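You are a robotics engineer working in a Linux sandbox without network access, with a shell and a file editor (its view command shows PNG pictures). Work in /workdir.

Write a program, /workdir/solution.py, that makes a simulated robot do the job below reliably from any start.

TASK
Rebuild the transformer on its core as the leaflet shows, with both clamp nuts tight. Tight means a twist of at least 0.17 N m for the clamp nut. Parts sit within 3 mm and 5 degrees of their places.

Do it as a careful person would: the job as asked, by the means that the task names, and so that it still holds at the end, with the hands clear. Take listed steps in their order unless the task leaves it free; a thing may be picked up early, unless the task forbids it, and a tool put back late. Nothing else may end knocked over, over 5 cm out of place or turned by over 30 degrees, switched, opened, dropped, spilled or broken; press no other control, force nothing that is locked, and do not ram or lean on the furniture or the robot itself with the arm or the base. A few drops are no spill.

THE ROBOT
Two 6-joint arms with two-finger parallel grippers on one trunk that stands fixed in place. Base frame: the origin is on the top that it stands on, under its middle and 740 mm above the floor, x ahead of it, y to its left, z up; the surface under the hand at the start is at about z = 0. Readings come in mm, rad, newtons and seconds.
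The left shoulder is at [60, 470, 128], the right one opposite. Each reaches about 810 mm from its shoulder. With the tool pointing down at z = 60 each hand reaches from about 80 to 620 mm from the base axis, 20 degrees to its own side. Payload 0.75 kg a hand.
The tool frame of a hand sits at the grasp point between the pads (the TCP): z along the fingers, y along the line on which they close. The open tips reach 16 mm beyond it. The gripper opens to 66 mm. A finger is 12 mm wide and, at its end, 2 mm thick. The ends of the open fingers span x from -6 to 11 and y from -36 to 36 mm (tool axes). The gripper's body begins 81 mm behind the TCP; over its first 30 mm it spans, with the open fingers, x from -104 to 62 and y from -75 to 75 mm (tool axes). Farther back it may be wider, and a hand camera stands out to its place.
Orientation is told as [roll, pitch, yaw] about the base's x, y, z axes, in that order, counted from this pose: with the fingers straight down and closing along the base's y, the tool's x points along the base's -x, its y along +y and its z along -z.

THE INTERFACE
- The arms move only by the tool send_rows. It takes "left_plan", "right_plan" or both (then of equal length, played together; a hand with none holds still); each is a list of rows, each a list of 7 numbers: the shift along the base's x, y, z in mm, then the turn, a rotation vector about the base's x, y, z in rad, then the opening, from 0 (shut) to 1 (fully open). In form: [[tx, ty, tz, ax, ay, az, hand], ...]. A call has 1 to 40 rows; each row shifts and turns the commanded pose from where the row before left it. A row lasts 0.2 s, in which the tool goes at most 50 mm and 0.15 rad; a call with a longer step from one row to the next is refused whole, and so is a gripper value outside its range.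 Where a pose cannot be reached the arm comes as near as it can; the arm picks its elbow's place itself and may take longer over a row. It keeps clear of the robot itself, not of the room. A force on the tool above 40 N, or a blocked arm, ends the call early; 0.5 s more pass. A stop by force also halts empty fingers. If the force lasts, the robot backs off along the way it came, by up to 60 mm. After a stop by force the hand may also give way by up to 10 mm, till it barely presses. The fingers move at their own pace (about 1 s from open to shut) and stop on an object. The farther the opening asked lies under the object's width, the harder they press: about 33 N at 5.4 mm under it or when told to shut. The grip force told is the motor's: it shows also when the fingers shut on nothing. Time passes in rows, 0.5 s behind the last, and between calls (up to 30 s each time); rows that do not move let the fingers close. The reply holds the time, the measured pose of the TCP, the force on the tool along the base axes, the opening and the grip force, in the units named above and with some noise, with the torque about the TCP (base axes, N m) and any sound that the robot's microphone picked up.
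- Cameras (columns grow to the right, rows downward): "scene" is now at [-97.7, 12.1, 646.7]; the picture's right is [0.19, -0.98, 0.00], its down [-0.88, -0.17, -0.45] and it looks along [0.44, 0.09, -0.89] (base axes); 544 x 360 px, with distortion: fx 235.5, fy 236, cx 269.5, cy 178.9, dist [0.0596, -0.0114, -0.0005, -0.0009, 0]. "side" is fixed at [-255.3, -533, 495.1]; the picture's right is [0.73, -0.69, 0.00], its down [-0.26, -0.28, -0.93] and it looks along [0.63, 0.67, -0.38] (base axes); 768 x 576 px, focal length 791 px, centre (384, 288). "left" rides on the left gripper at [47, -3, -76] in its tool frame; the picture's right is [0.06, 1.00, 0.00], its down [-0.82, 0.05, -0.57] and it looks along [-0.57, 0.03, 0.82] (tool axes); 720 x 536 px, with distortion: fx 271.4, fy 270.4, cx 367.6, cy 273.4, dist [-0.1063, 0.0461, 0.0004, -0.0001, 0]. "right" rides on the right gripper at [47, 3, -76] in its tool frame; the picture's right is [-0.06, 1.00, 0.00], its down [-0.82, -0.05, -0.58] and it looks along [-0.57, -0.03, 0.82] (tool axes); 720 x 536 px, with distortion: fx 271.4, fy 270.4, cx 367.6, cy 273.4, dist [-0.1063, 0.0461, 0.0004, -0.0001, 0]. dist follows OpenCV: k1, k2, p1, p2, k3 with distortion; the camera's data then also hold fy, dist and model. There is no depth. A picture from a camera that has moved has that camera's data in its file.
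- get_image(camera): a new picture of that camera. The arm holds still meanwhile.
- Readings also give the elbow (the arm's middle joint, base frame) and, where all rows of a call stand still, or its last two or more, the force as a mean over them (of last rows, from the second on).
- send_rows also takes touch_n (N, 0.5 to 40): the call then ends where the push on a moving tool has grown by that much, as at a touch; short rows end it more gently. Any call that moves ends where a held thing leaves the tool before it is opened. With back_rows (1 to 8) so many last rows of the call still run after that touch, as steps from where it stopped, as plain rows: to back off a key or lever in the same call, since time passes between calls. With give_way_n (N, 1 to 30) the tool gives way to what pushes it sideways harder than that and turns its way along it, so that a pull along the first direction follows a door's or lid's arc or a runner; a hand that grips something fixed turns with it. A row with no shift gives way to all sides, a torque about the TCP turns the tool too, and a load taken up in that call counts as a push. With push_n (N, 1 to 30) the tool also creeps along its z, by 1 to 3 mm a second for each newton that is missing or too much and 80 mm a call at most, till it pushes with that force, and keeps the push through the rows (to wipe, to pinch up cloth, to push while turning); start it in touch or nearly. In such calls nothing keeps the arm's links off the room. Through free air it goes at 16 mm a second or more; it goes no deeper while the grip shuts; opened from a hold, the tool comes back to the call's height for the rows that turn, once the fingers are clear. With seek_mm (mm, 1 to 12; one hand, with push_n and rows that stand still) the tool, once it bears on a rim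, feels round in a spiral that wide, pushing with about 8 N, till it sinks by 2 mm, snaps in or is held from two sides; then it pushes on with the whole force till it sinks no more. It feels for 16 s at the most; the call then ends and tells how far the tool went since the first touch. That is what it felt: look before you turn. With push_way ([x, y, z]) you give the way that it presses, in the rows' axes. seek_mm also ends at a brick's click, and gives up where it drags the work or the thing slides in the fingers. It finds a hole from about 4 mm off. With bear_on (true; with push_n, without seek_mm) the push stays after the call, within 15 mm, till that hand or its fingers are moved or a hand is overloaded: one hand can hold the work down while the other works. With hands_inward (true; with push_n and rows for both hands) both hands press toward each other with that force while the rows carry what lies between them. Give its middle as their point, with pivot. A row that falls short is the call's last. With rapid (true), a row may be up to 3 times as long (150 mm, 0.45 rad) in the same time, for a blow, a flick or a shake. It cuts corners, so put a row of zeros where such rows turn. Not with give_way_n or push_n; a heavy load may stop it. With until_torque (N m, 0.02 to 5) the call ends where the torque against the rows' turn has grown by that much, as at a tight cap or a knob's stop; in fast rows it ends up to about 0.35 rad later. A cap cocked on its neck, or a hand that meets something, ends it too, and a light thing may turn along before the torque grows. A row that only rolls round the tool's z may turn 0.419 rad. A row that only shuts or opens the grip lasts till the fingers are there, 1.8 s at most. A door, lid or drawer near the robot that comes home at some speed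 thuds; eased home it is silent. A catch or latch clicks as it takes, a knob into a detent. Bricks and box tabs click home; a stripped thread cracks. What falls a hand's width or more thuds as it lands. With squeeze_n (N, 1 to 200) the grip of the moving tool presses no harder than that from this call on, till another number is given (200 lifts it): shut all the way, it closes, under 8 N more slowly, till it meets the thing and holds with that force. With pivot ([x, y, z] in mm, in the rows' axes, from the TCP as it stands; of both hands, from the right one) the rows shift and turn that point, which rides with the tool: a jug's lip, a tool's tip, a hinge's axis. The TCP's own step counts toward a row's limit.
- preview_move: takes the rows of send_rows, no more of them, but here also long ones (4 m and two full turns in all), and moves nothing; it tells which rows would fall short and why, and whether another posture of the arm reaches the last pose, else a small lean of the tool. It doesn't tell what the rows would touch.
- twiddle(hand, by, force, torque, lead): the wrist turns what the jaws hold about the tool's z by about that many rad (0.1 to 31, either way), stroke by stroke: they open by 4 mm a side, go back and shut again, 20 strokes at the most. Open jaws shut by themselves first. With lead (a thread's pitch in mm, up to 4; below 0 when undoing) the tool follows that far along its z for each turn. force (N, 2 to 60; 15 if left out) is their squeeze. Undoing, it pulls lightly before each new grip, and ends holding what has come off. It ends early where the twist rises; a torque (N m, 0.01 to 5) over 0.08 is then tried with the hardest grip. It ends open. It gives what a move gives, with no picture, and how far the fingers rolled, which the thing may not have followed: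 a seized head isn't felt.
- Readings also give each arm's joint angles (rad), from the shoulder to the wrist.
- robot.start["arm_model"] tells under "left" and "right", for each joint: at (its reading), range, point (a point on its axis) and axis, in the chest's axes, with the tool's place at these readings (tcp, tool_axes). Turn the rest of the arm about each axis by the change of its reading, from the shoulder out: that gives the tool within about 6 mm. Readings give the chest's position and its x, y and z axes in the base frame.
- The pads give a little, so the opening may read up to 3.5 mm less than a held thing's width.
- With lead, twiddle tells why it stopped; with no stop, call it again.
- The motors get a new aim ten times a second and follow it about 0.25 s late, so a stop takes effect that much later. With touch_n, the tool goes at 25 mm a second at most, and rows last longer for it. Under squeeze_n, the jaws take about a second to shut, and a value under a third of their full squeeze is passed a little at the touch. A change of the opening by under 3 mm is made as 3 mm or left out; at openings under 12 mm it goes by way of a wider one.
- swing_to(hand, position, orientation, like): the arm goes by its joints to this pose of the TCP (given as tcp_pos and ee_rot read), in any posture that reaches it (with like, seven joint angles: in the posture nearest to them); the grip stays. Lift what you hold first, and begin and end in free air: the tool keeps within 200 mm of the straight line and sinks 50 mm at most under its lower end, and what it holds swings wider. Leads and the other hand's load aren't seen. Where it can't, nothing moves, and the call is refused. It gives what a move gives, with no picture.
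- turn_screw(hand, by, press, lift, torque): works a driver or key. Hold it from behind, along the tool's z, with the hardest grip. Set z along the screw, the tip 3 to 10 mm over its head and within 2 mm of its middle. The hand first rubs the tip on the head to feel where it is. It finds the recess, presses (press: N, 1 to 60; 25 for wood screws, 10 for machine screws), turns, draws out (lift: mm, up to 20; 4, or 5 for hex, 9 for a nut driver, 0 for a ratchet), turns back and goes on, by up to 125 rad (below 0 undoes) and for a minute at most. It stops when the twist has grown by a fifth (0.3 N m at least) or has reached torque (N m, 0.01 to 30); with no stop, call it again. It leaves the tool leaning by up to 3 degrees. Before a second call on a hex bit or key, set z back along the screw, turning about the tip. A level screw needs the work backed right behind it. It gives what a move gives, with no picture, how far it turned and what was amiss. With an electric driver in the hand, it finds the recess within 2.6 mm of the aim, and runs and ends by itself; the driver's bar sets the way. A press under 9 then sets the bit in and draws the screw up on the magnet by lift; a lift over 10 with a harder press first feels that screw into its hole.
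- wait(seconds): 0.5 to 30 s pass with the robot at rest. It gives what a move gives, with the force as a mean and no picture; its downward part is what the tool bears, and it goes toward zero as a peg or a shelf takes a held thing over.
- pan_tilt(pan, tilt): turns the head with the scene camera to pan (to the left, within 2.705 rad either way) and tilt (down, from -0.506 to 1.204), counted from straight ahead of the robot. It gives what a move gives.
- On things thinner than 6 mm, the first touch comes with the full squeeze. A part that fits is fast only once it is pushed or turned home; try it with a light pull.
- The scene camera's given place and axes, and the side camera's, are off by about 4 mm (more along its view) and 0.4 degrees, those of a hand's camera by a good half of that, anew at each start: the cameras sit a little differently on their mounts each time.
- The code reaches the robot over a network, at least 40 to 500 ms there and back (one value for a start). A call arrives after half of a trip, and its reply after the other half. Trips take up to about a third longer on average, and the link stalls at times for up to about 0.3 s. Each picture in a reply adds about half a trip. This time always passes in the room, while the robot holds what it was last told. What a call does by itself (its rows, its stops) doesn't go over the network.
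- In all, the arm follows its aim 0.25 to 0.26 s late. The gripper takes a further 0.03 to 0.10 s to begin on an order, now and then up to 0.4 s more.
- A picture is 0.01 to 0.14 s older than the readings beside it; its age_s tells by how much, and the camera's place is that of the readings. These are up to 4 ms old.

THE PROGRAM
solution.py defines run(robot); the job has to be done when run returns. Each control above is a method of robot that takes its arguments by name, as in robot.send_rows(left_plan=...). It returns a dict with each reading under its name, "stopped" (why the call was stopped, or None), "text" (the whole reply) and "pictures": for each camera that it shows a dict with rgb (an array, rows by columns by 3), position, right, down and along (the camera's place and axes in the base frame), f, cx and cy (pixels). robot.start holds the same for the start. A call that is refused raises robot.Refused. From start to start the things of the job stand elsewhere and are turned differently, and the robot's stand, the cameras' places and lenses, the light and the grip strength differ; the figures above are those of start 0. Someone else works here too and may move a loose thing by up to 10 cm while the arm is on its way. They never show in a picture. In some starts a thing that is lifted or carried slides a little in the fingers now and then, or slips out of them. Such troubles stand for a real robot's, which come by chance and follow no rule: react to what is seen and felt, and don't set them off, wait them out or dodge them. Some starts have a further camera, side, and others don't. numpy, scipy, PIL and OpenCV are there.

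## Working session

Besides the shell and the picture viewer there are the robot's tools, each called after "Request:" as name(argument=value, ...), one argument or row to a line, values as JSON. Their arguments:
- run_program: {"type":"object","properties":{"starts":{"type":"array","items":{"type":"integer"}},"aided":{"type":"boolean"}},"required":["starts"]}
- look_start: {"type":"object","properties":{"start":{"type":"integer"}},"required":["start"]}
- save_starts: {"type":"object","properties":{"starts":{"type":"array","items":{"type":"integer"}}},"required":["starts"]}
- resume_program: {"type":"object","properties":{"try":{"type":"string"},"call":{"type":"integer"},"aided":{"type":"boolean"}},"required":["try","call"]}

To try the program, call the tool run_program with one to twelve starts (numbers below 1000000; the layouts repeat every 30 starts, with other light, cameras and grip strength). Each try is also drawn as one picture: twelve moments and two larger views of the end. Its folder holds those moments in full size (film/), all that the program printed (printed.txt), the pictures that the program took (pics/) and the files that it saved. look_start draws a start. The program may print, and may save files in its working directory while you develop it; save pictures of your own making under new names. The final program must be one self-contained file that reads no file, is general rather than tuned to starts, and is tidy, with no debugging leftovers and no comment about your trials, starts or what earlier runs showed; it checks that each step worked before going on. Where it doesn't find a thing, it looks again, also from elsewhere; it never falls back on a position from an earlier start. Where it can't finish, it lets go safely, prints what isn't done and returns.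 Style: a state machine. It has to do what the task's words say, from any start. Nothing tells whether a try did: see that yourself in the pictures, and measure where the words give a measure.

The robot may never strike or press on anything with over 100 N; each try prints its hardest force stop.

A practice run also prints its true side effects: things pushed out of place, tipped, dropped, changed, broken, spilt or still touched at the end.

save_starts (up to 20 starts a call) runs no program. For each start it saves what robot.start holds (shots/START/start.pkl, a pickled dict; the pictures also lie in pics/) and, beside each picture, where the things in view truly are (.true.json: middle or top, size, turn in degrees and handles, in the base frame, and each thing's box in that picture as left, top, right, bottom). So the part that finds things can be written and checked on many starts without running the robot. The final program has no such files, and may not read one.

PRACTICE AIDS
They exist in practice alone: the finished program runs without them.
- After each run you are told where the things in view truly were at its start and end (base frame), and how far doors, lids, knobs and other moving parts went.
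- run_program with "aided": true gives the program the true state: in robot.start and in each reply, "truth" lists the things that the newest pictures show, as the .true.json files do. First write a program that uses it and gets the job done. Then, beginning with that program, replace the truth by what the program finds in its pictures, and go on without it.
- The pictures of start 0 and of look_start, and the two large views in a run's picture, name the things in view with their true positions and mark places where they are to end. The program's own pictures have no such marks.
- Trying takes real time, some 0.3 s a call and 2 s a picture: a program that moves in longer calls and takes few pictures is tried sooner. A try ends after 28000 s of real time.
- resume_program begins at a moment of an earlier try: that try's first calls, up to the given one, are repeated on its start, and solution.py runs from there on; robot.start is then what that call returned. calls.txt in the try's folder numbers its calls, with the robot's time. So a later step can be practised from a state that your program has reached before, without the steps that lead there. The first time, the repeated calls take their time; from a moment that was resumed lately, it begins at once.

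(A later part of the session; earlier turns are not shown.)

```bash
cd /workdir; mkdir -p tools view; cat > tools/summ.py <<'E'
import json,pickle,glob
for s in range(40):
    d=pickle.load(open(f'shots/{s}/start.pkl','rb'))
    T={}
    for f in glob.glob(f'shots/{s}/pics/*.true.json'):
        for t in json.load(open(f))['things']:
            T[(t['name'],tuple(t['centre']))]=t
    print(s,list(d['pictures']),d['left_tcp_pos'],d['right_tcp_pos'],d['head pan, tilt'],d['chest position'],d['pictures']['scene']['position'])
    print('    ',' | '.join(f"{t['name'].split()[-1] if 'wind' not in t['name'] else t['name'].split()[0]} {[int(x) for x in t['centre']]} {[int(x) for x in t['size']]} {int(t['yaw'])}" for k,t in sorted(T.items())))
E
python3 tools/summ.py
```

```text
0 ['scene', 'right', 'left', 'side'] [331.4, 119.9, 229.6] [313.0, -162.6, 230.6] [0.192, 1.105] [0.0, -0.0, 128.0] [-97.7  12.1 646.7]
     bare [185, 239, 10] [62, 58, 19] -40 | bar [468, 90, 5] [160, 24, 10] -90 | nut [257, -84, 7] [24, 24, 14] -138 | nut [443, -211, 7] [24, 24, 14] 48 | yoke [364, 213, 8] [96, 32, 16] -132 | leaflet [665, 39, 133] [420, 193, 265] -89 | shunt [260, 122, 5] [14, 40, 9] 100 | shunt [440, -139, 5] [14, 40, 9] -158 | taped [203, 6, 10] [62, 58, 19] 174 | core [378, 6, 53] [176, 84, 106] -99
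1 ['scene', 'right', 'left', 'side'] [329.2, 125.5, 230.7] [267.7, -107.8, 287.3] [-0.009, 0.892] [-0.1, 0.0, 128.0] [-83.3  -0.7 661.7]
     bare [452, 261, 10] [62, 58, 19] -57 | bar [484, 21, 5] [160, 24, 10] 116 | nut [287, -83, 7] [24, 24, 14] -119 | nut [400, -22, 7] [24, 24, 14] -3 | yoke [361, 118, 8] [96, 32, 16] 75 | leaflet [671, 47, 133] [420, 193, 265] -89 | shunt [406, -157, 5] [14, 40, 9] 158 | shunt [491, -163, 5] [14, 40, 9] 134 | taped [228, -154, 10] [62, 58, 19] 176 | core [229, 151, 53] [176, 84, 106] -100
2 ['scene', 'right', 'left', 'side'] [340.2, 91.5, 230.4] [308.2, -171.2, 231.3] [0.059, 1.145] [0.0, 0.1, 128.0] [-99.7   3.5 644.3]
     bare [289, 270, 10] [62, 58, 19] 90 | bar [464, 48, 5] [160, 24, 10] -84 | nut [233, -109, 7] [24, 24, 14] -4 | nut [335, 198, 7] [24, 24, 14] -46 | yoke [413, 276, 8] [96, 32, 16] 43 | leaflet [654, 57, 133] [420, 193, 265] -88 | shunt [317, -267, 5] [14, 40, 9] -66 | shunt [514, -195, 5] [14, 40, 9] -131 | taped [325, -157, 10] [62, 58, 19] 153 | core [299, 0, 53] [176, 84, 106] -21
3 ['scene', 'right', 'left', 'side'] [326.1, 135.5, 266.8] [317.0, -154.1, 270.4] [-0.297, 1.037] [0.2, -0.1, 128.1] [-95.  -19.8 651.2]
     bare [376, 168, 10] [62, 58, 19] -32 | bar [444, 21, 5] [160, 24, 10] -94 | nut [152, 16, 7] [24, 24, 14] -13 | nut [227, 102, 7] [24, 24, 14] -104 | yoke [530, 16, 8] [96, 32, 16] 82 | leaflet [676, 102, 133] [420, 193, 265] -88 | shunt [259, -252, 5] [14, 40, 9] 104 | shunt [483, -103, 5] [14, 40, 9] 54 | taped [389, -149, 10] [62, 58, 19] -169 | core [301, 23, 53] [176, 84, 106] -178
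4 ['scene', 'right', 'left', 'side'] [320.3, 147.8, 231.1] [318.6, -150.5, 231.4] [0.087, 1.119] [-0.1, 0.1, 128.2] [-97.8   5.5 645.9]
     bare [332, 239, 10] [62, 58, 19] -144 | bar [379, 58, 5] [160, 24, 10] -99 | nut [389, -207, 7] [24, 24, 14] -54 | nut [404, 206, 7] [24, 24, 14] 82 | yoke [142, 14, 8] [96, 32, 16] -112 | leaflet [538, 57, 133] [420, 193, 265] -90 | shunt [56, -87, 5] [14, 40, 9] 60 | shunt [304, -73, 5] [14, 40, 9] -122 | taped [243, -172, 10] [62, 58, 19] -27 | core [119, 184, 53] [176, 84, 106] 154
5 ['scene', 'right', 'left', 'side'] [347.4, 58.0, 230.1] [338.8, -243.8, 265.3] [-0.145, 0.906] [0.0, -0.0, 127.9] [-84.9 -10.9 660.6]
     bare [419, 222, 10] [62, 58, 19] 86 | bar [523, 203, 5] [160, 24, 10] 93 | nut [223, 62, 7] [24, 24, 14] -82 | nut [419, -242, 7] [24, 24, 14] -168 | yoke [290, 232, 8] [96, 32, 16] 137 | leaflet [605, -137, 133] [420, 193, 265] -87 | shunt [284, -103, 5] [14, 40, 9] 82 | shunt [358, -303, 5] [14, 40, 9] 152 | taped [202, -103, 10] [62, 58, 19] -105 | core [391, 15, 53] [176, 84, 106] 81
6 ['scene', 'right', 'left', 'side'] [294.1, 195.7, 307.3] [288.0, -25.1, 229.7] [0.166, 1.201] [0.1, -0.2, 128.2] [-104.4    9.3  641. ]
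     bare [94, 158, 10] [62, 58, 19] 177 | bar [321, -232, 5] [160, 24, 10] -31 | nut [71, -116, 7] [24, 24, 14] 129 | nut [326, 99, 7] [24, 24, 14] -65 | yoke [222, -42, 8] [96, 32, 16] 14 | leaflet [516, 81, 133] [420, 193, 265] -90 | shunt [110, -26, 5] [14, 40, 9] -118 | shunt [185, -247, 5] [14, 40, 9] -179 | taped [340, -61, 10] [62, 58, 19] 146 | core [214, 305, 53] [176, 84, 106] -61
7 ['scene', 'right', 'left', 'side'] [309.0, 170.3, 231.7] [334.8, -109.5, 230.8] [-0.112, 1.166] [-0.0, -0.1, 128.0] [-101.4   -6.6  643. ]
     bare [347, 229, 10] [62, 58, 19] 132 | bar [166, -40, 5] [160, 24, 10] 76 | nut [430, -86, 7] [24, 24, 14] 107 | nut [497, -5, 7] [24, 24, 14] 108 | yoke [374, -107, 8] [96, 32, 16] 101 | leaflet [664, 44, 133] [420, 193, 265] -90 | shunt [276, 108, 5] [14, 40, 9] 148 | shunt [421, -209, 5] [14, 40, 9] -159 | taped [496, 103, 10] [62, 58, 19] -167 | core [388, 51, 53] [176, 84, 106] 91
8 ['scene', 'right', 'left', 'side'] [327.9, 129.1, 229.6] [316.9, -153.8, 230.0] [0.094, 1.075] [-0.0, -0.1, 127.9] [-94.9   6.1 648.6]
     bare [376, 274, 10] [62, 58, 19] 159 | bar [477, 46, 5] [160, 24, 10] -89 | nut [364, -88, 7] [24, 24, 14] 2 | nut [475, -121, 7] [24, 24, 14] 12 | yoke [254, 190, 8] [96, 32, 16] -26 | leaflet [632, 119, 133] [420, 193, 265] -85 | shunt [274, 97, 5] [14, 40, 9] 153 | shunt [309, -76, 5] [14, 40, 9] 81 | taped [216, -112, 10] [62, 58, 19] -54 | core [360, 44, 53] [176, 84, 106] -93
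9 ['scene', 'right', 'left', 'side'] [343.8, 78.3, 229.9] [346.0, -234.1, 254.3] [0.209, 1.079] [-0.1, -0.1, 128.0] [-96.2  13.6 648.4]
     bare [116, 131, 10] [62, 58, 19] 14 | bar [140, -95, 5] [160, 24, 10] 9 | nut [319, 189, 7] [24, 24, 14] -44 | nut [400, -95, 7] [24, 24, 14] -34 | yoke [305, -18, 8] [96, 32, 16] -106 | leaflet [649, 88, 133] [420, 193, 265] -92 | shunt [180, 26, 5] [14, 40, 9] -15 | shunt [470, -170, 5] [14, 40, 9] -7 | taped [324, -133, 10] [62, 58, 19] 59 | core [450, 55, 53] [176, 84, 106] -116
10 ['scene', 'right', 'left', 'side'] [277.0, 81.0, 269.7] [375.7, -314.0, 271.2] [0.14, 1.133] [-0.0, 0.0, 127.8] [-99.3   8.5 645. ]
     bare [223, 236, 10] [62, 58, 19] -5 | bar [111, -29, 5] [160, 24, 10] -105 | nut [99, 104, 7] [24, 24, 14] 61 | nut [217, -130, 7] [24, 24, 14] -150 | yoke [45, 186, 8] [96, 32, 16] -180 | leaflet [564, 74, 133] [420, 193, 265] -87 | shunt [330, -166, 5] [14, 40, 9] -40 | shunt [362, -235, 5] [14, 40, 9] -124 | taped [295, -91, 10] [62, 58, 19] 11 | core [294, 84, 53] [176, 84, 106] 37
11 ['scene', 'right', 'left', 'side'] [329.8, 124.0, 230.4] [310.7, -166.7, 231.9] [0.014, 1.079] [0.0, 0.0, 128.0] [-94.8   0.9 648.5]
     bare [382, 316, 10] [62, 58, 19] 123 | bar [332, -13, 5] [160, 24, 10] 80 | nut [397, -53, 7] [24, 24, 14] -139 | nut [433, -239, 7] [24, 24, 14] -33 | yoke [159, 230, 8] [96, 32, 16] -133 | leaflet [614, 60, 133] [420, 193, 265] -92 | shunt [242, -148, 5] [14, 40, 9] -71 | shunt [357, 113, 5] [14, 40, 9] -179 | taped [326, -166, 10] [62, 58, 19] -19 | core [199, 36, 53] [176, 84, 106] 120
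12 ['scene', 'right', 'left', 'side'] [322.2, 144.8, 272.5] [330.3, -123.8, 230.5] [0.22, 1.012] [-0.0, 0.0, 128.1] [-92.1  15.2 652.9]
     bare [275, 84, 10] [62, 58, 19] 51 | bar [427, 293, 5] [160, 24, 10] -27 | nut [512, 131, 7] [24, 24, 14] -25 | nut [533, -59, 7] [24, 24, 14] 160 | yoke [255, -22, 8] [96, 32, 16] 28 | leaflet [670, 44, 133] [420, 193, 265] -91 | shunt [316, -128, 5] [14, 40, 9] 39 | shunt [468, -219, 5] [14, 40, 9] 104 | taped [433, -151, 10] [62, 58, 19] 69 | core [417, 37, 53] [176, 84, 106] -81
13 ['scene', 'right', 'left', 'side'] [320.7, 147.0, 231.1] [321.0, -146.3, 231.6] [-0.148, 1.121] [-0.2, 0.1, 128.0] [-98.5  -9.2 645.7]
     bare [439, 321, 10] [62, 58, 19] 165 | bar [365, 4, 5] [160, 24, 10] 131 | nut [332, 123, 7] [24, 24, 14] -144 | nut [412, -128, 7] [24, 24, 14] -34 | yoke [213, -113, 8] [96, 32, 16] 140 | leaflet [663, -31, 133] [420, 193, 265] -88 | shunt [231, 27, 5] [14, 40, 9] 35 | shunt [325, -234, 5] [14, 40, 9] 141 | taped [440, -257, 10] [62, 58, 19] 153 | core [221, 193, 53] [176, 84, 106] -72
14 ['scene', 'right', 'left', 'side'] [326.4, 133.2, 231.3] [324.3, -136.8, 231.1] [0.063, 1.08] [-0.2, 0.0, 128.0] [-95.1   4.1 648.3]
     bare [360, 208, 10] [62, 58, 19] 98 | bar [115, 48, 5] [160, 24, 10] -108 | nut [209, -52, 7] [24, 24, 14] 126 | nut [284, -138, 7] [24, 24, 14] -126 | yoke [95, 216, 8] [96, 32, 16] 81 | leaflet [574, 167, 133] [420, 193, 265] -92 | shunt [214, 81, 5] [14, 40, 9] -41 | shunt [255, -217, 5] [14, 40, 9] 149 | taped [354, -216, 10] [62, 58, 19] 165 | core [341, 29, 53] [176, 84, 106] -67
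15 ['scene', 'right', 'left', 'side'] [331.7, 117.4, 230.4] [272.5, -95.0, 274.3] [0.15, 1.131] [0.0, -0.1, 128.0] [-99.2   9.1 645.1]
     bare [342, 270, 10] [62, 58, 19] 80 | bar [406, 149, 5] [160, 24, 10] 20 | nut [357, -44, 7] [24, 24, 14] -123 | nut [409, 9, 7] [24, 24, 14] -177 | yoke [181, 145, 8] [96, 32, 16] -160 | leaflet [656, 163, 133] [420, 193, 265] -92 | shunt [273, 132, 5] [14, 40, 9] 93 | shunt [315, -250, 5] [14, 40, 9] 22 | taped [470, -73, 10] [62, 58, 19] -89 | core [156, -99, 53] [176, 84, 106] 21
16 ['scene', 'right', 'left', 'side'] [285.1, 43.7, 267.5] [304.3, -326.4, 329.9] [-0.19, 1.014] [-0.0, 0.1, 128.0] [-91.8 -13.1 652.7]
     bare [384, 154, 10] [62, 58, 19] -164 | bar [246, 63, 5] [160, 24, 10] 116 | nut [405, -35, 7] [24, 24, 14] -156 | nut [464, -189, 7] [24, 24, 14] 114 | yoke [344, 315, 8] [96, 32, 16] 159 | leaflet [655, 61, 133] [420, 193, 265] -91 | shunt [370, -188, 5] [14, 40, 9] 85 | shunt [488, -273, 5] [14, 40, 9] 109 | taped [479, -36, 10] [62, 58, 19] 121 | core [220, -145, 53] [176, 84, 106] 100
17 ['scene', 'right', 'left', 'side'] [333.4, 114.8, 229.7] [310.8, -167.3, 230.6] [0.061, 1.138] [0.1, 0.0, 128.0] [-99.2   3.7 644.6]
     bare [290, 195, 10] [62, 58, 19] 161 | bar [185, -11, 5] [160, 24, 10] -42 | nut [388, 172, 7] [24, 24, 14] 170 | nut [458, 33, 7] [24, 24, 14] 137 | yoke [239, -150, 8] [96, 32, 16] 82 | leaflet [636, 74, 133] [420, 193, 265] -84 | shunt [329, -245, 5] [14, 40, 9] 27 | shunt [479, -118, 5] [14, 40, 9] 114 | taped [392, -163, 10] [62, 58, 19] 107 | core [371, 28, 53] [176, 84, 106] -94
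18 ['scene', 'right', 'left', 'side'] [341.0, 87.2, 229.3] [282.5, -213.0, 311.2] [-0.244, 1.021] [-0.2, 0.1, 128.1] [-93.  -16.7 652.3]
     bare [458, 274, 10] [62, 58, 19] 170 | bar [209, -36, 5] [160, 24, 10] -180 | nut [401, 172, 7] [24, 24, 14] 94 | nut [489, -162, 7] [24, 24, 14] -173 | yoke [152, 53, 8] [96, 32, 16] -150 | leaflet [678, 37, 133] [420, 193, 265] -88 | shunt [292, -249, 5] [14, 40, 9] 42 | shunt [299, -97, 5] [14, 40, 9] 150 | taped [394, -137, 10] [62, 58, 19] -15 | core [383, 47, 53] [176, 84, 106] -91
19 ['scene', 'right', 'left', 'side'] [325.6, 134.8, 231.3] [322.7, -142.3, 277.6] [0.141, 1.044] [0.1, 0.0, 128.1] [-93.1   9.6 650.8]
     bare [265, 287, 10] [62, 58, 19] 83 | bar [428, 126, 5] [160, 24, 10] -71 | nut [266, -221, 7] [24, 24, 14] 46 | nut [279, -7, 7] [24, 24, 14] -27 | yoke [354, 312, 8] [96, 32, 16] 109 | leaflet [664, 33, 133] [420, 193, 265] -92 | shunt [397, -231, 5] [14, 40, 9] -96 | shunt [483, -121, 5] [14, 40, 9] 112 | taped [459, -23, 10] [62, 58, 19] -88 | core [202, 91, 53] [176, 84, 106] 0
20 ['scene', 'right', 'left', 'side'] [314.2, 160.9, 231.7] [333.2, -114.2, 230.5] [0.105, 1.054] [-0.0, 0.0, 128.1] [-93.6   7.  649.9]
     bare [199, 235, 10] [62, 58, 19] -71 | bar [400, -8, 5] [160, 24, 10] -74 | nut [244, 156, 7] [24, 24, 14] -46 | nut [296, 183, 7] [24, 24, 14] 131 | yoke [75, 262, 8] [96, 32, 16] -88 | leaflet [564, 44, 133] [420, 193, 265] -90 | shunt [198, -86, 5] [14, 40, 9] 54 | shunt [338, 10, 5] [14, 40, 9] 164 | taped [290, -125, 10] [62, 58, 19] -94 | core [210, 66, 53] [176, 84, 106] 2
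21 ['scene', 'right', 'left', 'side'] [338.7, 98.4, 252.4] [314.1, -160.4, 230.3] [-0.194, 1.093] [-0.1, -0.1, 128.0] [-97.  -12.3 647.5]
     bare [333, 136, 10] [62, 58, 19] 133 | bar [433, 34, 5] [160, 24, 10] -90 | nut [230, 3, 7] [24, 24, 14] -104 | nut [234, -47, 7] [24, 24, 14] 103 | yoke [151, -50, 8] [96, 32, 16] 89 | leaflet [620, -23, 133] [420, 193, 265] -89 | shunt [207, -168, 5] [14, 40, 9] 59 | shunt [479, -107, 5] [14, 40, 9] -81 | taped [403, -191, 10] [62, 58, 19] -54 | core [332, -25, 53] [176, 84, 106] -84
22 ['scene', 'right', 'left', 'side'] [343.4, 80.3, 229.8] [348.9, -228.9, 231.4] [0.302, 0.991] [0.2, -0.0, 127.8] [-92.3  21.1 654.3]
     bare [362, 355, 10] [62, 58, 19] -96 | bar [427, -36, 5] [160, 24, 10] 91 | nut [157, -152, 7] [24, 24, 14] -140 | nut [166, 47, 7] [24, 24, 14] 104 | yoke [148, 201, 8] [96, 32, 16] 105 | leaflet [569, 50, 133] [420, 193, 265] -91 | shunt [187, -38, 5] [14, 40, 9] 169 | shunt [335, -145, 5] [14, 40, 9] 154 | taped [285, -241, 10] [62, 58, 19] 89 | core [313, 40, 53] [176, 84, 106] -120
23 ['scene', 'right', 'left', 'side'] [288.3, 6.7, 229.7] [398.0, -333.0, 232.0] [0.054, 1.14] [-0.1, -0.1, 128.1] [-99.3   3.4 644.5]
     bare [302, 304, 10] [62, 58, 19] -35 | bar [421, 69, 5] [160, 24, 10] -81 | nut [283, -188, 7] [24, 24, 14] -140 | nut [523, 214, 7] [24, 24, 14] 136 | yoke [331, 158, 8] [96, 32, 16] -136 | leaflet [625, -62, 133] [420, 193, 265] -91 | shunt [304, -286, 5] [14, 40, 9] -113 | shunt [420, -94, 5] [14, 40, 9] 91 | taped [390, -182, 10] [62, 58, 19] -149 | core [264, -16, 53] [176, 84, 106] 104
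24 ['scene', 'right', 'left', 'side'] [336.0, 106.4, 230.8] [308.9, -171.2, 261.4] [0.012, 1.031] [0.0, -0.0, 128.0] [-91.7   0.9 651.5]
     bare [156, 232, 10] [62, 58, 19] 14 | bar [418, -112, 5] [160, 24, 10] -104 | nut [282, -24, 7] [24, 24, 14] 175 | nut [381, 24, 7] [24, 24, 14] 141 | yoke [189, -8, 8] [96, 32, 16] -1 | leaflet [606, -78, 133] [420, 193, 265] -94 | shunt [239, -155, 5] [14, 40, 9] 171 | shunt [371, -329, 5] [14, 40, 9] 177 | taped [306, -142, 10] [62, 58, 19] -87 | core [371, 177, 53] [176, 84, 106] 97
25 ['scene', 'right', 'left', 'side'] [338.9, 95.5, 230.1] [325.2, -137.3, 231.4] [0.325, 1.045] [-0.1, 0.1, 128.0] [-96.2  21.5 650.6]
     bare [590, 187, 10] [62, 58, 19] -108 | bar [472, 66, 5] [160, 24, 10] 104 | nut [421, -116, 7] [24, 24, 14] 54 | nut [481, -51, 7] [24, 24, 14] 139 | yoke [327, 224, 8] [96, 32, 16] -110 | leaflet [652, -86, 133] [420, 193, 265] -96 | shunt [200, -117, 5] [14, 40, 9] -53 | shunt [388, 2, 5] [14, 40, 9] 153 | taped [437, -196, 10] [62, 58, 19] 166 | core [250, 31, 53] [176, 84, 106] -113
26 ['scene', 'right', 'left', 'side'] [336.7, 103.2, 230.6] [316.0, -156.5, 271.9] [-0.124, 0.937] [0.0, -0.1, 127.9] [-86.4  -9.1 658.3]
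     bare [347, 109, 10] [62, 58, 19] -39 | bar [487, 106, 5] [160, 24, 10] 81 | nut [397, -78, 7] [24, 24, 14] -101 | nut [412, 225, 7] [24, 24, 14] 97 | yoke [320, 237, 8] [96, 32, 16] 149 | leaflet [651, -2, 133] [420, 193, 265] -89 | shunt [239, 106, 5] [14, 40, 9] -126 | shunt [255, 14, 5] [14, 40, 9] -22 | taped [348, -9, 10] [62, 58, 19] 171 | core [300, -206, 53] [176, 84, 106] 74
27 ['scene', 'right', 'left', 'side'] [273.0, 93.5, 278.9] [317.8, -154.0, 260.3] [0.0, 1.0] [0.1, 0.0, 128.0] [-89.7   0.  653.7]
     bare [470, 102, 10] [62, 58, 19] 68 | bar [270, 270, 5] [160, 24, 10] -123 | nut [346, -293, 7] [24, 24, 14] -65 | nut [452, 277, 7] [24, 24, 14] -161 | yoke [201, 51, 8] [96, 32, 16] 63 | leaflet [667, 9, 133] [420, 193, 265] -89 | shunt [266, -146, 5] [14, 40, 9] 168 | shunt [469, 15, 5] [14, 40, 9] 149 | taped [489, -146, 10] [62, 58, 19] 140 | core [351, -26, 53] [176, 84, 106] -87
28 ['scene', 'right', 'left', 'side'] [331.1, 120.7, 265.1] [323.5, -139.5, 230.2] [-0.12, 0.96] [0.1, 0.0, 128.1] [-87.7  -8.7 656.6]
     bare [473, 91, 10] [62, 58, 19] 99 | bar [225, 110, 5] [160, 24, 10] -80 | nut [338, -80, 7] [24, 24, 14] -2 | nut [380, 226, 7] [24, 24, 14] 55 | yoke [301, 262, 8] [96, 32, 16] -64 | leaflet [643, 69, 133] [420, 193, 265] -95 | shunt [250, -130, 5] [14, 40, 9] 148 | shunt [263, -37, 5] [14, 40, 9] -46 | taped [460, -190, 10] [62, 58, 19] -126 | core [367, 69, 53] [176, 84, 106] -81
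29 ['scene', 'right', 'left', 'side'] [338.4, 99.5, 261.3] [319.4, -149.5, 231.5] [0.07, 1.005] [-0.0, -0.1, 128.1] [-90.2   4.9 653.4]
     bare [284, 289, 10] [62, 58, 19] -179 | bar [454, 179, 5] [160, 24, 10] -72 | nut [322, -178, 7] [24, 24, 14] -42 | nut [438, -115, 7] [24, 24, 14] -77 | yoke [352, 169, 8] [96, 32, 16] 85 | leaflet [671, 75, 133] [420, 193, 265] -90 | shunt [196, 18, 5] [14, 40, 9] 68 | shunt [277, -57, 5] [14, 40, 9] 25 | taped [454, -191, 10] [62, 58, 19] -178 | core [413, 17, 53] [176, 84, 106] -11
30 ['scene', 'right', 'left', 'side'] [326.9, 132.4, 230.2] [308.8, -171.0, 261.3] [-0.035, 1.042] [0.0, -0.0, 128.0] [-92.4  -2.3 650.9]
     bare [185, 239, 10] [62, 58, 19] -40 | bar [468, 90, 5] [160, 24, 10] -90 | nut [257, -84, 7] [24, 24, 14] -138 | nut [443, -211, 7] [24, 24, 14] 48 | yoke [364, 213, 8] [96, 32, 16] -132 | leaflet [665, 39, 133] [420, 193, 265] -89 | shunt [260, 122, 5] [14, 40, 9] 100 | shunt [440, -139, 5] [14, 40, 9] -158 | taped [203, 6, 10] [62, 58, 19] 174 | core [378, 6, 53] [176, 84, 106] -99
31 ['scene', 'right', 'left', 'side'] [321.0, 145.0, 230.5] [315.3, -157.9, 231.5] [0.408, 1.033] [0.0, 0.0, 127.9] [-97.5  27.1 651.4]
     bare [452, 261, 10] [62, 58, 19] -57 | bar [484, 21, 5] [160, 24, 10] 116 | nut [287, -83, 7] [24, 24, 14] -119 | nut [400, -22, 7] [24, 24, 14] -3 | yoke [361, 118, 8] [96, 32, 16] 75 | leaflet [671, 47, 133] [420, 193, 265] -90 | shunt [406, -157, 5] [14, 40, 9] 158 | shunt [491, -163, 5] [14, 40, 9] 134 | taped [228, -154, 10] [62, 58, 19] 176 | core [229, 151, 53] [176, 84, 106] -100
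32 ['scene', 'right', 'left', 'side'] [343.5, 79.8, 230.1] [360.9, -208.8, 231.5] [-0.051, 0.981] [0.2, -0.0, 128.1] [-88.6  -3.7 655.1]
     bare [289, 270, 10] [62, 58, 19] 89 | bar [464, 48, 5] [160, 24, 10] -84 | nut [233, -109, 7] [24, 24, 14] -4 | nut [335, 198, 7] [24, 24, 14] -46 | yoke [413, 276, 8] [96, 32, 16] 43 | leaflet [654, 57, 133] [420, 193, 265] -88 | shunt [317, -267, 5] [14, 40, 9] -66 | shunt [514, -195, 5] [14, 40, 9] -131 | taped [325, -157, 10] [62, 58, 19] 153 | core [299, 0, 53] [176, 84, 106] -21
33 ['scene', 'right', 'left', 'side'] [335.8, 107.5, 230.6] [314.7, -159.1, 282.5] [-0.323, 0.995] [0.2, -0.0, 128.2] [-93.  -22.4 654.1]
     bare [376, 168, 10] [62, 58, 19] -32 | bar [444, 21, 5] [160, 24, 10] -94 | nut [152, 16, 7] [24, 24, 14] -13 | nut [227, 102, 7] [24, 24, 14] -104 | yoke [530, 16, 8] [96, 32, 16] 82 | leaflet [676, 102, 133] [420, 193, 265] -88 | shunt [259, -252, 5] [14, 40, 9] 104 | shunt [483, -103, 5] [14, 40, 9] 54 | taped [389, -149, 10] [62, 58, 19] -169 | core [301, 23, 53] [176, 84, 106] -178
34 ['scene', 'right', 'left', 'side'] [313.7, 162.3, 231.2] [330.2, -123.1, 230.9] [0.372, 1.021] [0.0, 0.0, 127.9] [-95.7  25.  652.2]
     bare [332, 239, 10] [62, 58, 19] -144 | bar [379, 58, 5] [160, 24, 10] -99 | nut [389, -207, 7] [24, 24, 14] -54 | nut [404, 206, 7] [24, 24, 14] 82 | yoke [142, 14, 8] [96, 32, 16] -112 | leaflet [538, 57, 133] [420, 193, 265] -90 | shunt [56, -87, 5] [14, 40, 9] 60 | shunt [304, -73, 5] [14, 40, 9] -122 | taped [243, -172, 10] [62, 58, 19] -27 | core [119, 184, 53] [176, 84, 106] 154
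35 ['scene', 'right', 'left', 'side'] [339.0, 96.1, 264.7] [286.8, -207.0, 316.8] [0.058, 1.031] [0.1, 0.0, 127.9] [-91.8   3.9 651.6]
     bare [419, 222, 10] [62, 58, 19] 86 | bar [523, 203, 5] [160, 24, 10] 93 | nut [223, 62, 7] [24, 24, 14] -82 | nut [419, -242, 7] [24, 24, 14] -168 | yoke [290, 232, 8] [96, 32, 16] 137 | leaflet [605, -137, 133] [420, 193, 265] -87 | shunt [284, -103, 5] [14, 40, 9] 82 | shunt [358, -303, 5] [14, 40, 9] 152 | taped [202, -103, 10] [62, 58, 19] -105 | core [391, 15, 53] [176, 84, 106] 81
36 ['scene', 'right', 'left', 'side'] [343.6, 235.8, 232.3] [287.8, -31.4, 263.2] [0.23, 1.122] [-0.1, -0.1, 128.0] [-99.5  14.2 645.7]
     bare [94, 158, 10] [62, 58, 19] 177 | bar [321, -232, 5] [160, 24, 10] -31 | nut [71, -116, 7] [24, 24, 14] 129 | nut [326, 99, 7] [24, 24, 14] -65 | yoke [222, -42, 8] [96, 32, 16] 14 | leaflet [516, 81, 133] [420, 193, 265] -90 | shunt [110, -26, 5] [14, 40, 9] -118 | shunt [185, -247, 5] [14, 40, 9] -179 | taped [340, -61, 10] [62, 58, 19] 146 | core [214, 305, 53] [176, 84, 106] -61
37 ['scene', 'right', 'left', 'side'] [399.5, 265.9, 231.8] [335.5, -107.3, 230.8] [0.14, 1.058] [-0.0, 0.1, 128.0] [-94.1   9.3 649.7]
     bare [347, 229, 10] [62, 58, 19] 132 | bar [166, -40, 5] [160, 24, 10] 76 | nut [430, -86, 7] [24, 24, 14] 107 | nut [497, -5, 7] [24, 24, 14] 108 | yoke [374, -107, 8] [96, 32, 16] 101 | leaflet [664, 44, 133] [420, 193, 265] -90 | shunt [276, 108, 5] [14, 40, 9] 148 | shunt [421, -209, 5] [14, 40, 9] -159 | taped [496, 103, 10] [62, 58, 19] -167 | core [388, 51, 53] [176, 84, 106] 91
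38 ['scene', 'right', 'left', 'side'] [330.4, 122.6, 229.7] [309.5, -168.7, 230.6] [0.407, 0.958] [-0.2, 0.0, 128.1] [-93.   28.8 656.8]
     bare [376, 274, 10] [62, 58, 19] 159 | bar [477, 46, 5] [160, 24, 10] -89 | nut [364, -88, 7] [24, 24, 14] 2 | nut [475, -121, 7] [24, 24, 14] 12 | yoke [254, 190, 8] [96, 32, 16] -26 | leaflet [632, 119, 133] [420, 193, 265] -85 | shunt [274, 97, 5] [14, 40, 9] 153 | shunt [309, -76, 5] [14, 40, 9] 81 | taped [216, -112, 10] [62, 58, 19] -54 | core [360, 44, 53] [176, 84, 106] -93
39 ['scene', 'right', 'left', 'side'] [337.1, 103.9, 255.6] [361.9, -274.1, 231.7] [-0.36, 1.107] [0.0, -0.1, 128.1] [-100.8  -22.2  646.6]
     bare [116, 131, 10] [62, 58, 19] 14 | bar [140, -95, 5] [160, 24, 10] 9 | nut [319, 189, 7] [24, 24, 14] -44 | nut [400, -95, 7] [24, 24, 14] -34 | yoke [305, -18, 8] [96, 32, 16] -106 | leaflet [649, 88, 133] [420, 193, 265] -92 | shunt [180, 26, 5] [14, 40, 9] -15 | shunt [470, -170, 5] [14, 40, 9] -7 | taped [324, -132, 10] [62, 58, 19] 59 | core [450, 55, 53] [176, 84, 106] -116
```

```bash
cd /workdir; cat > tools/mont.py <<'E'
import sys,cv2,numpy as np
def mont(files,out,cols=3,scale=1.0,labels=None):
    ims=[cv2.imread(f) if isinstance(f,str) else f for f in files]
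    ims=[cv2.resize(i,None,fx=scale,fy=scale,interpolation=cv2.INTER_AREA if scale<1 else cv2.INTER_CUBIC) for i in ims]
    h=max(i.shape[0] for i in ims);w=max(i.shape[1] for i in ims)
    rows=(len(ims)+cols-1)//cols
    M=np.zeros((rows*h,cols*w,3),np.uint8)
    for k,i in enumerate(ims):
        r,c=divmod(k,cols); M[r*h:r*h+i.shape[0],c*w:c*w+i.shape[1]]=i
        l=labels[k] if labels else (files[k][-28:] if isinstance(files[k],str) else str(k))
        cv2.putText(M,l,(c*w+3,r*h+14),0,0.45,(0,255,255),1)
    cv2.imwrite(out,M)
if __name__=='__main__':
    mont(sys.argv[4:],sys.argv[1],int(sys.argv[2]),float(sys.argv[3]))
E
python3 tools/mont.py view/m1.png 3 1 $(for s in 1 2 3 4 5 6 7 8 9 10 11 12; do echo shots/$s/pics/000_scene.png; done)
python3 tools/mont.py view/m2.png 3 0.8 $(for s in 1 2 3 4 5 6 7 8 9; do echo shots/$s/pics/000_side.png; done)
```

```text
(no output)
```

View /workdir/view/m1.png

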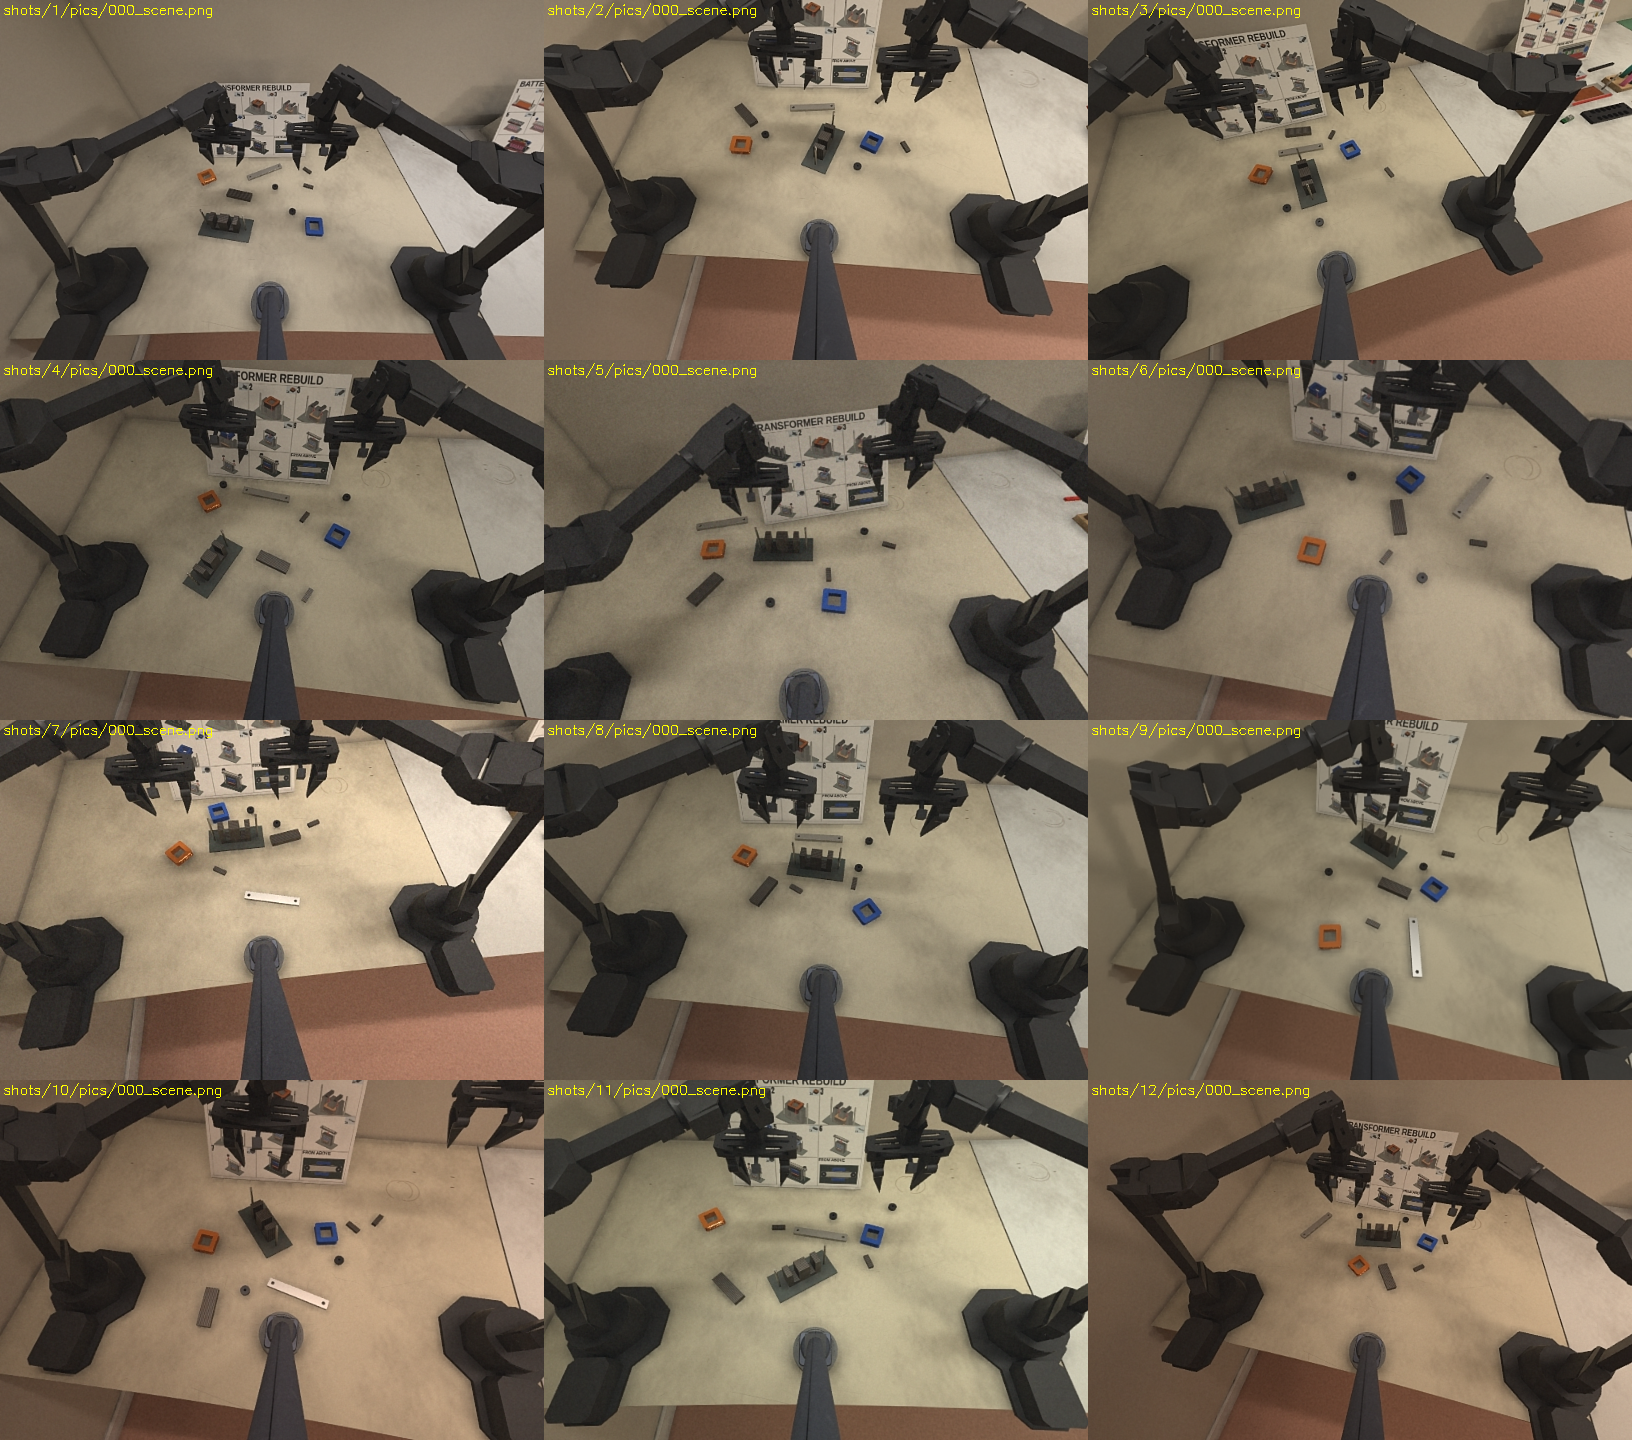

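View /workdir/view/m2.png

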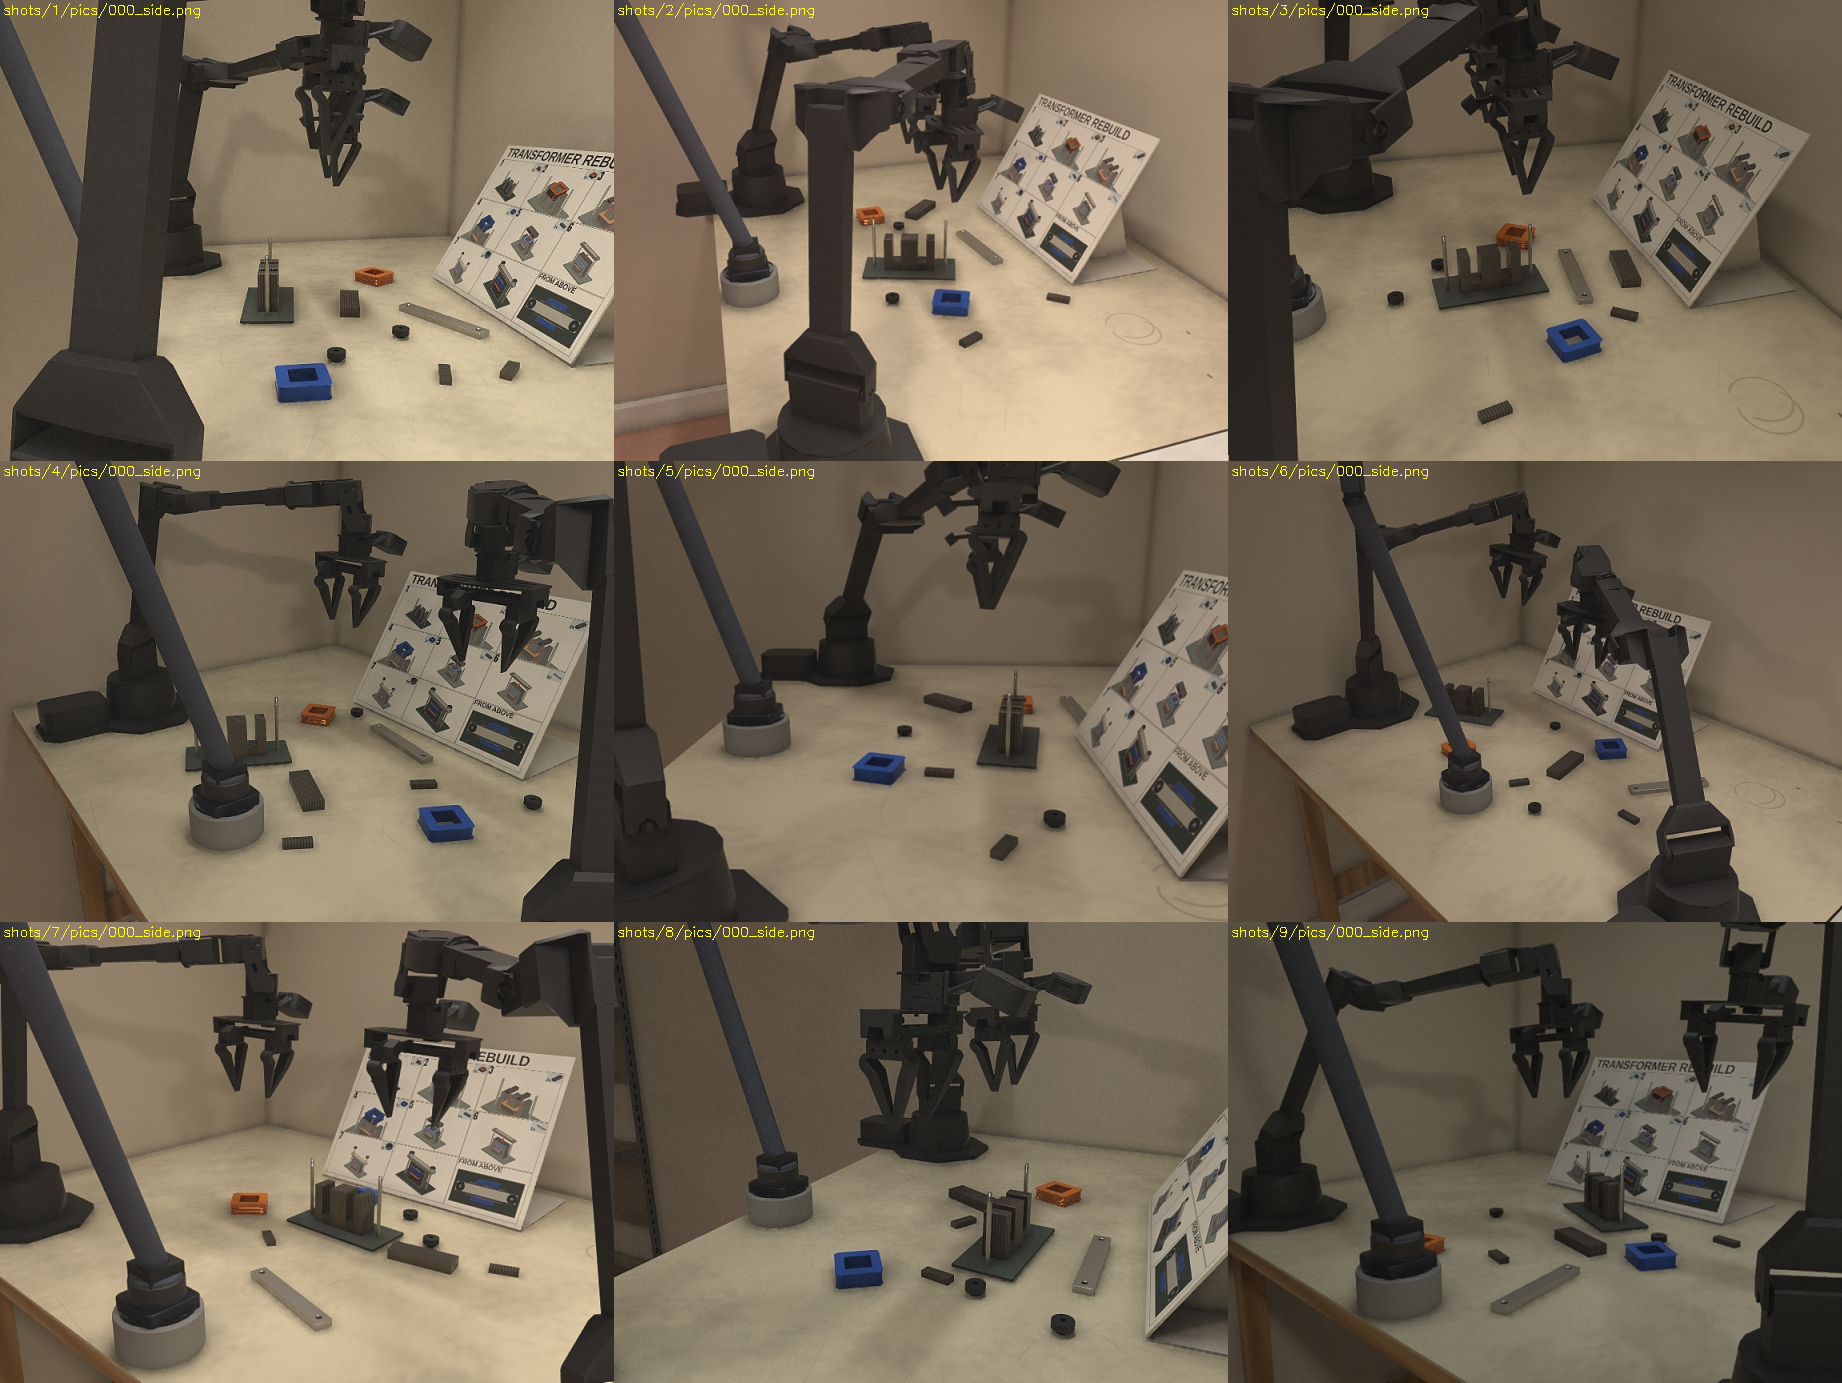

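```bash
cd /workdir; cat > solution.py <<'E'
import numpy as np, os, sys, pickle
from scipy.spatial.transform import Rotation as Rot
R0=np.diag([-1.,1,-1])
def rmat(rpy): return Rot.from_euler('xyz',rpy).as_matrix()@R0
def show(tag,r):
    print('---',tag); print(r['text']); print('keys',[k for k in r if k not in('text',)], list(r.get('pictures',{})))
def run(robot):
    print(os.getcwd(), __file__ if '__file__' in globals() else None, os.path.exists('/workdir/tools'), dir(robot))
    s=robot.start
    cmd={h:[np.array(s[h+'_tcp_pos']),rmat(s[h+'_ee_rot'])] for h in('left','right')}
    def go(h,p,rpy,op=1,**kw):
        p=np.array(p,float);R=rmat(rpy)
        d=p-cmd[h][0]; a=Rot.from_matrix(R@cmd[h][1].T).as_rotvec()
        n=int(max(1,np.ceil(np.linalg.norm(d)/35),np.ceil(np.linalg.norm(a)/0.14)))
        r=robot.send_rows(**{h+'_plan':[[*(d/n),*(a/n),op]]*n},**kw)
        cmd[h]=[p,R]
        show(f'go {h} {p} {rpy}',r)
        return r
    go('left',[300,330,250],[0,0,0])
    go('right',[430,-60,260],[0,-0.5,0]); r=robot.get_image(camera='right'); show('img',r)
    go('right',[520,-60,230],[0,-0.5,0]); robot.get_image(camera='right')
    go('right',[520,40,230],[0,-0.5,0]); robot.get_image(camera='right')
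    go('right',[520,140,230],[0,-0.5,0]); robot.get_image(camera='right')
    go('right',[520,140,150],[0,-0.5,0]); robot.get_image(camera='right')
    go('right',[520,40,150],[0,-0.5,0]); robot.get_image(camera='right')
    go('right',[520,-60,150],[0,-0.5,0]); robot.get_image(camera='right')
    go('right',[330,0,150],[0,0,0]); robot.get_image(camera='right')
    go('right',[330,0,100],[0,0,0]); robot.get_image(camera='right')
    r=robot.wait(seconds=1); show('wait',r)
    robot.get_image(camera='side')
    r=robot.pan_tilt(pan=0,tilt=0.9); show('pt',r)
    robot.get_image(camera='scene')
E
```

```text
(no output)
```

Request:
run_program(
  starts=[0],
  aided=true,
)

```text
start 0: the program ran to its end; ended at 25 s after 23 calls; force stops 0; side effects: none; picture: runs/003_start0/film.png
truly, at the start (base frame, mm): transformer core middle [378.0, 6.0, 53.0], turned -99.0 degrees; bare winding middle [185.0, 239.0, 10.0], turned -40.0 degrees; taped winding middle [203.0, 6.0, 10.0], turned 174.0 degrees; iron yoke middle [364.0, 213.0, 8.0], turned -132.0 degrees; clamp bar middle [468.0, 90.0, 5.0], turned -90.0 degrees; small iron shunt middle [260.0, 122.0, 5.0], turned 100.0 degrees; small iron shunt middle [440.0, -139.0, 5.0], turned -158.0 degrees; clamp nut middle [443.0, -211.0, 7.0], turned 48.0 degrees; clamp nut middle [257.0, -84.0, 7.0], turned -138.0 degrees; leaflet middle [665.0, 39.0, 133.0], turned -89.0 degrees
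truly, at the end (base frame, mm): transformer core middle [378.0, 6.0, 53.0], turned -99.0 degrees; bare winding middle [185.0, 239.0, 10.0], turned -40.0 degrees; taped winding middle [203.0, 6.0, 10.0], turned 174.0 degrees; iron yoke middle [364.0, 213.0, 8.0], turned -132.0 degrees; clamp bar middle [468.0, 90.0, 5.0], turned -90.0 degrees; small iron shunt middle [260.0, 122.0, 5.0], turned 100.0 degrees; small iron shunt middle [440.0, -139.0, 5.0], turned -158.0 degrees; clamp nut middle [443.0, -211.0, 7.0], turned 48.0 degrees; clamp nut middle [257.0, -84.0, 7.0], turned -138.0 degrees; leaflet middle [665.0, 39.0, 133.0], turned -89.0 degrees
ening', 'right_finger_force', 'right_joint angles', 'right_elbow', "right joints allow a turn about the tool's z of", 'chest position', 'chest axes', 'head pan, tilt', 'truth', 'pictures'] []
--- wait
t: 22.1
left_tcp_pos: [300.3, 330.3, 252.5]
left_ee_rot: [-0.007, 0.005, -0.003]
left_force: [2.5, -1.6, 0.4]
left_mean force: [2.42, -1.86, 0.3]
left_wrist_torque: [-0.01, -0.06, 0.02]
left_opening: 66.0
left_finger_force: 0.0
left_joint angles: [0.52, -0.265, 0.0, 1.772, 0.009, 1.637, 0.518]
left_elbow: [42.1, 479.9, 433.0]
right_tcp_pos: [310.2, -198.7, 110.5]
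right_ee_rot: [0.014, -0.01, 0.0]
right_force: [0.9, 0.6, 2.9]
right_mean force: [0.82, 0.66, 3.49]
right_wrist_torque: [-0.2, 0.07, 0.01]
right_opening: 66.0
right_finger_force: 0.0
right_joint angles: [0.824, 0.093, 0.0, 1.859, 0.002, 1.175, 0.822]
right_elbow: [119.1, -406.2, 421.0]
chest position: [0.0, -0.0, 128.0]
chest axes: [[1.0, 0.0, 0.0], [0.0, 1.0, 0.0], [0.0, 0.0, 1.0]]
head pan, tilt: [0.192, 1.105]
keys ['stopped', 't', 'left_tcp_pos', 'left_ee_rot', 'left_force', 'left_mean force', 'left_wrist_torque', 'left_opening', 'left_finger_force', 'left_joint angles', 'left_elbow', 'right_tcp_pos', 'right_ee_rot', 'right_force', 'right_mean force', 'right_wrist_torque', 'right_opening', 'right_finger_force', 'right_joint angles', 'right_elbow', 'chest position', 'chest axes', 'head pan, tilt', 'truth', 'pictures'] []
--- pt
t: 24.2
left_tcp_pos: [300.2, 330.4, 252.5]
left_ee_rot: [-0.007, 0.005, -0.003]
left_force: [3.3, -1.7, 1.9]
left_wrist_torque: [-0.04, 0.1, 0.01]
left_opening: 66.0
left_finger_force: 0.1
left_joint angles: [0.52, -0.265, 0.0, 1.772, 0.009, 1.637, 0.517]
left_elbow: [42.0, 481.0, 433.0]
right_tcp_pos: [310.0, -198.8, 110.1]
right_ee_rot: [0.014, -0.01, 0.0]
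right_force: [-0.1, 0.2, 2.7]
right_wrist_torque: [-0.15, 0.1, 0.04]
right_opening: 66.0
right_finger_force: 0.1
right_joint angles: [0.824, 0.093, 0.0, 1.859, 0.002, 1.175, 0.822]
right_elbow: [119.1, -406.2, 421.0]
chest position: [0.0, -0.0, 128.0]
chest axes: [[1.0, 0.0, 0.0], [0.0, 1.0, 0.0], [0.0, 0.0, 1.0]]
head pan, tilt: [-0.002, 0.902]
keys ['stopped', 't', 'left_tcp_pos', 'left_ee_rot', 'left_force', 'left_wrist_torque', 'left_opening', 'left_finger_force', 'left_joint angles', 'left_elbow', 'right_tcp_pos', 'right_ee_rot', 'right_force', 'right_wrist_torque', 'right_opening', 'right_finger_force', 'right_joint angles', 'right_elbow', 'chest position', 'chest axes', 'head pan, tilt', 'truth', 'pictures'] []
```

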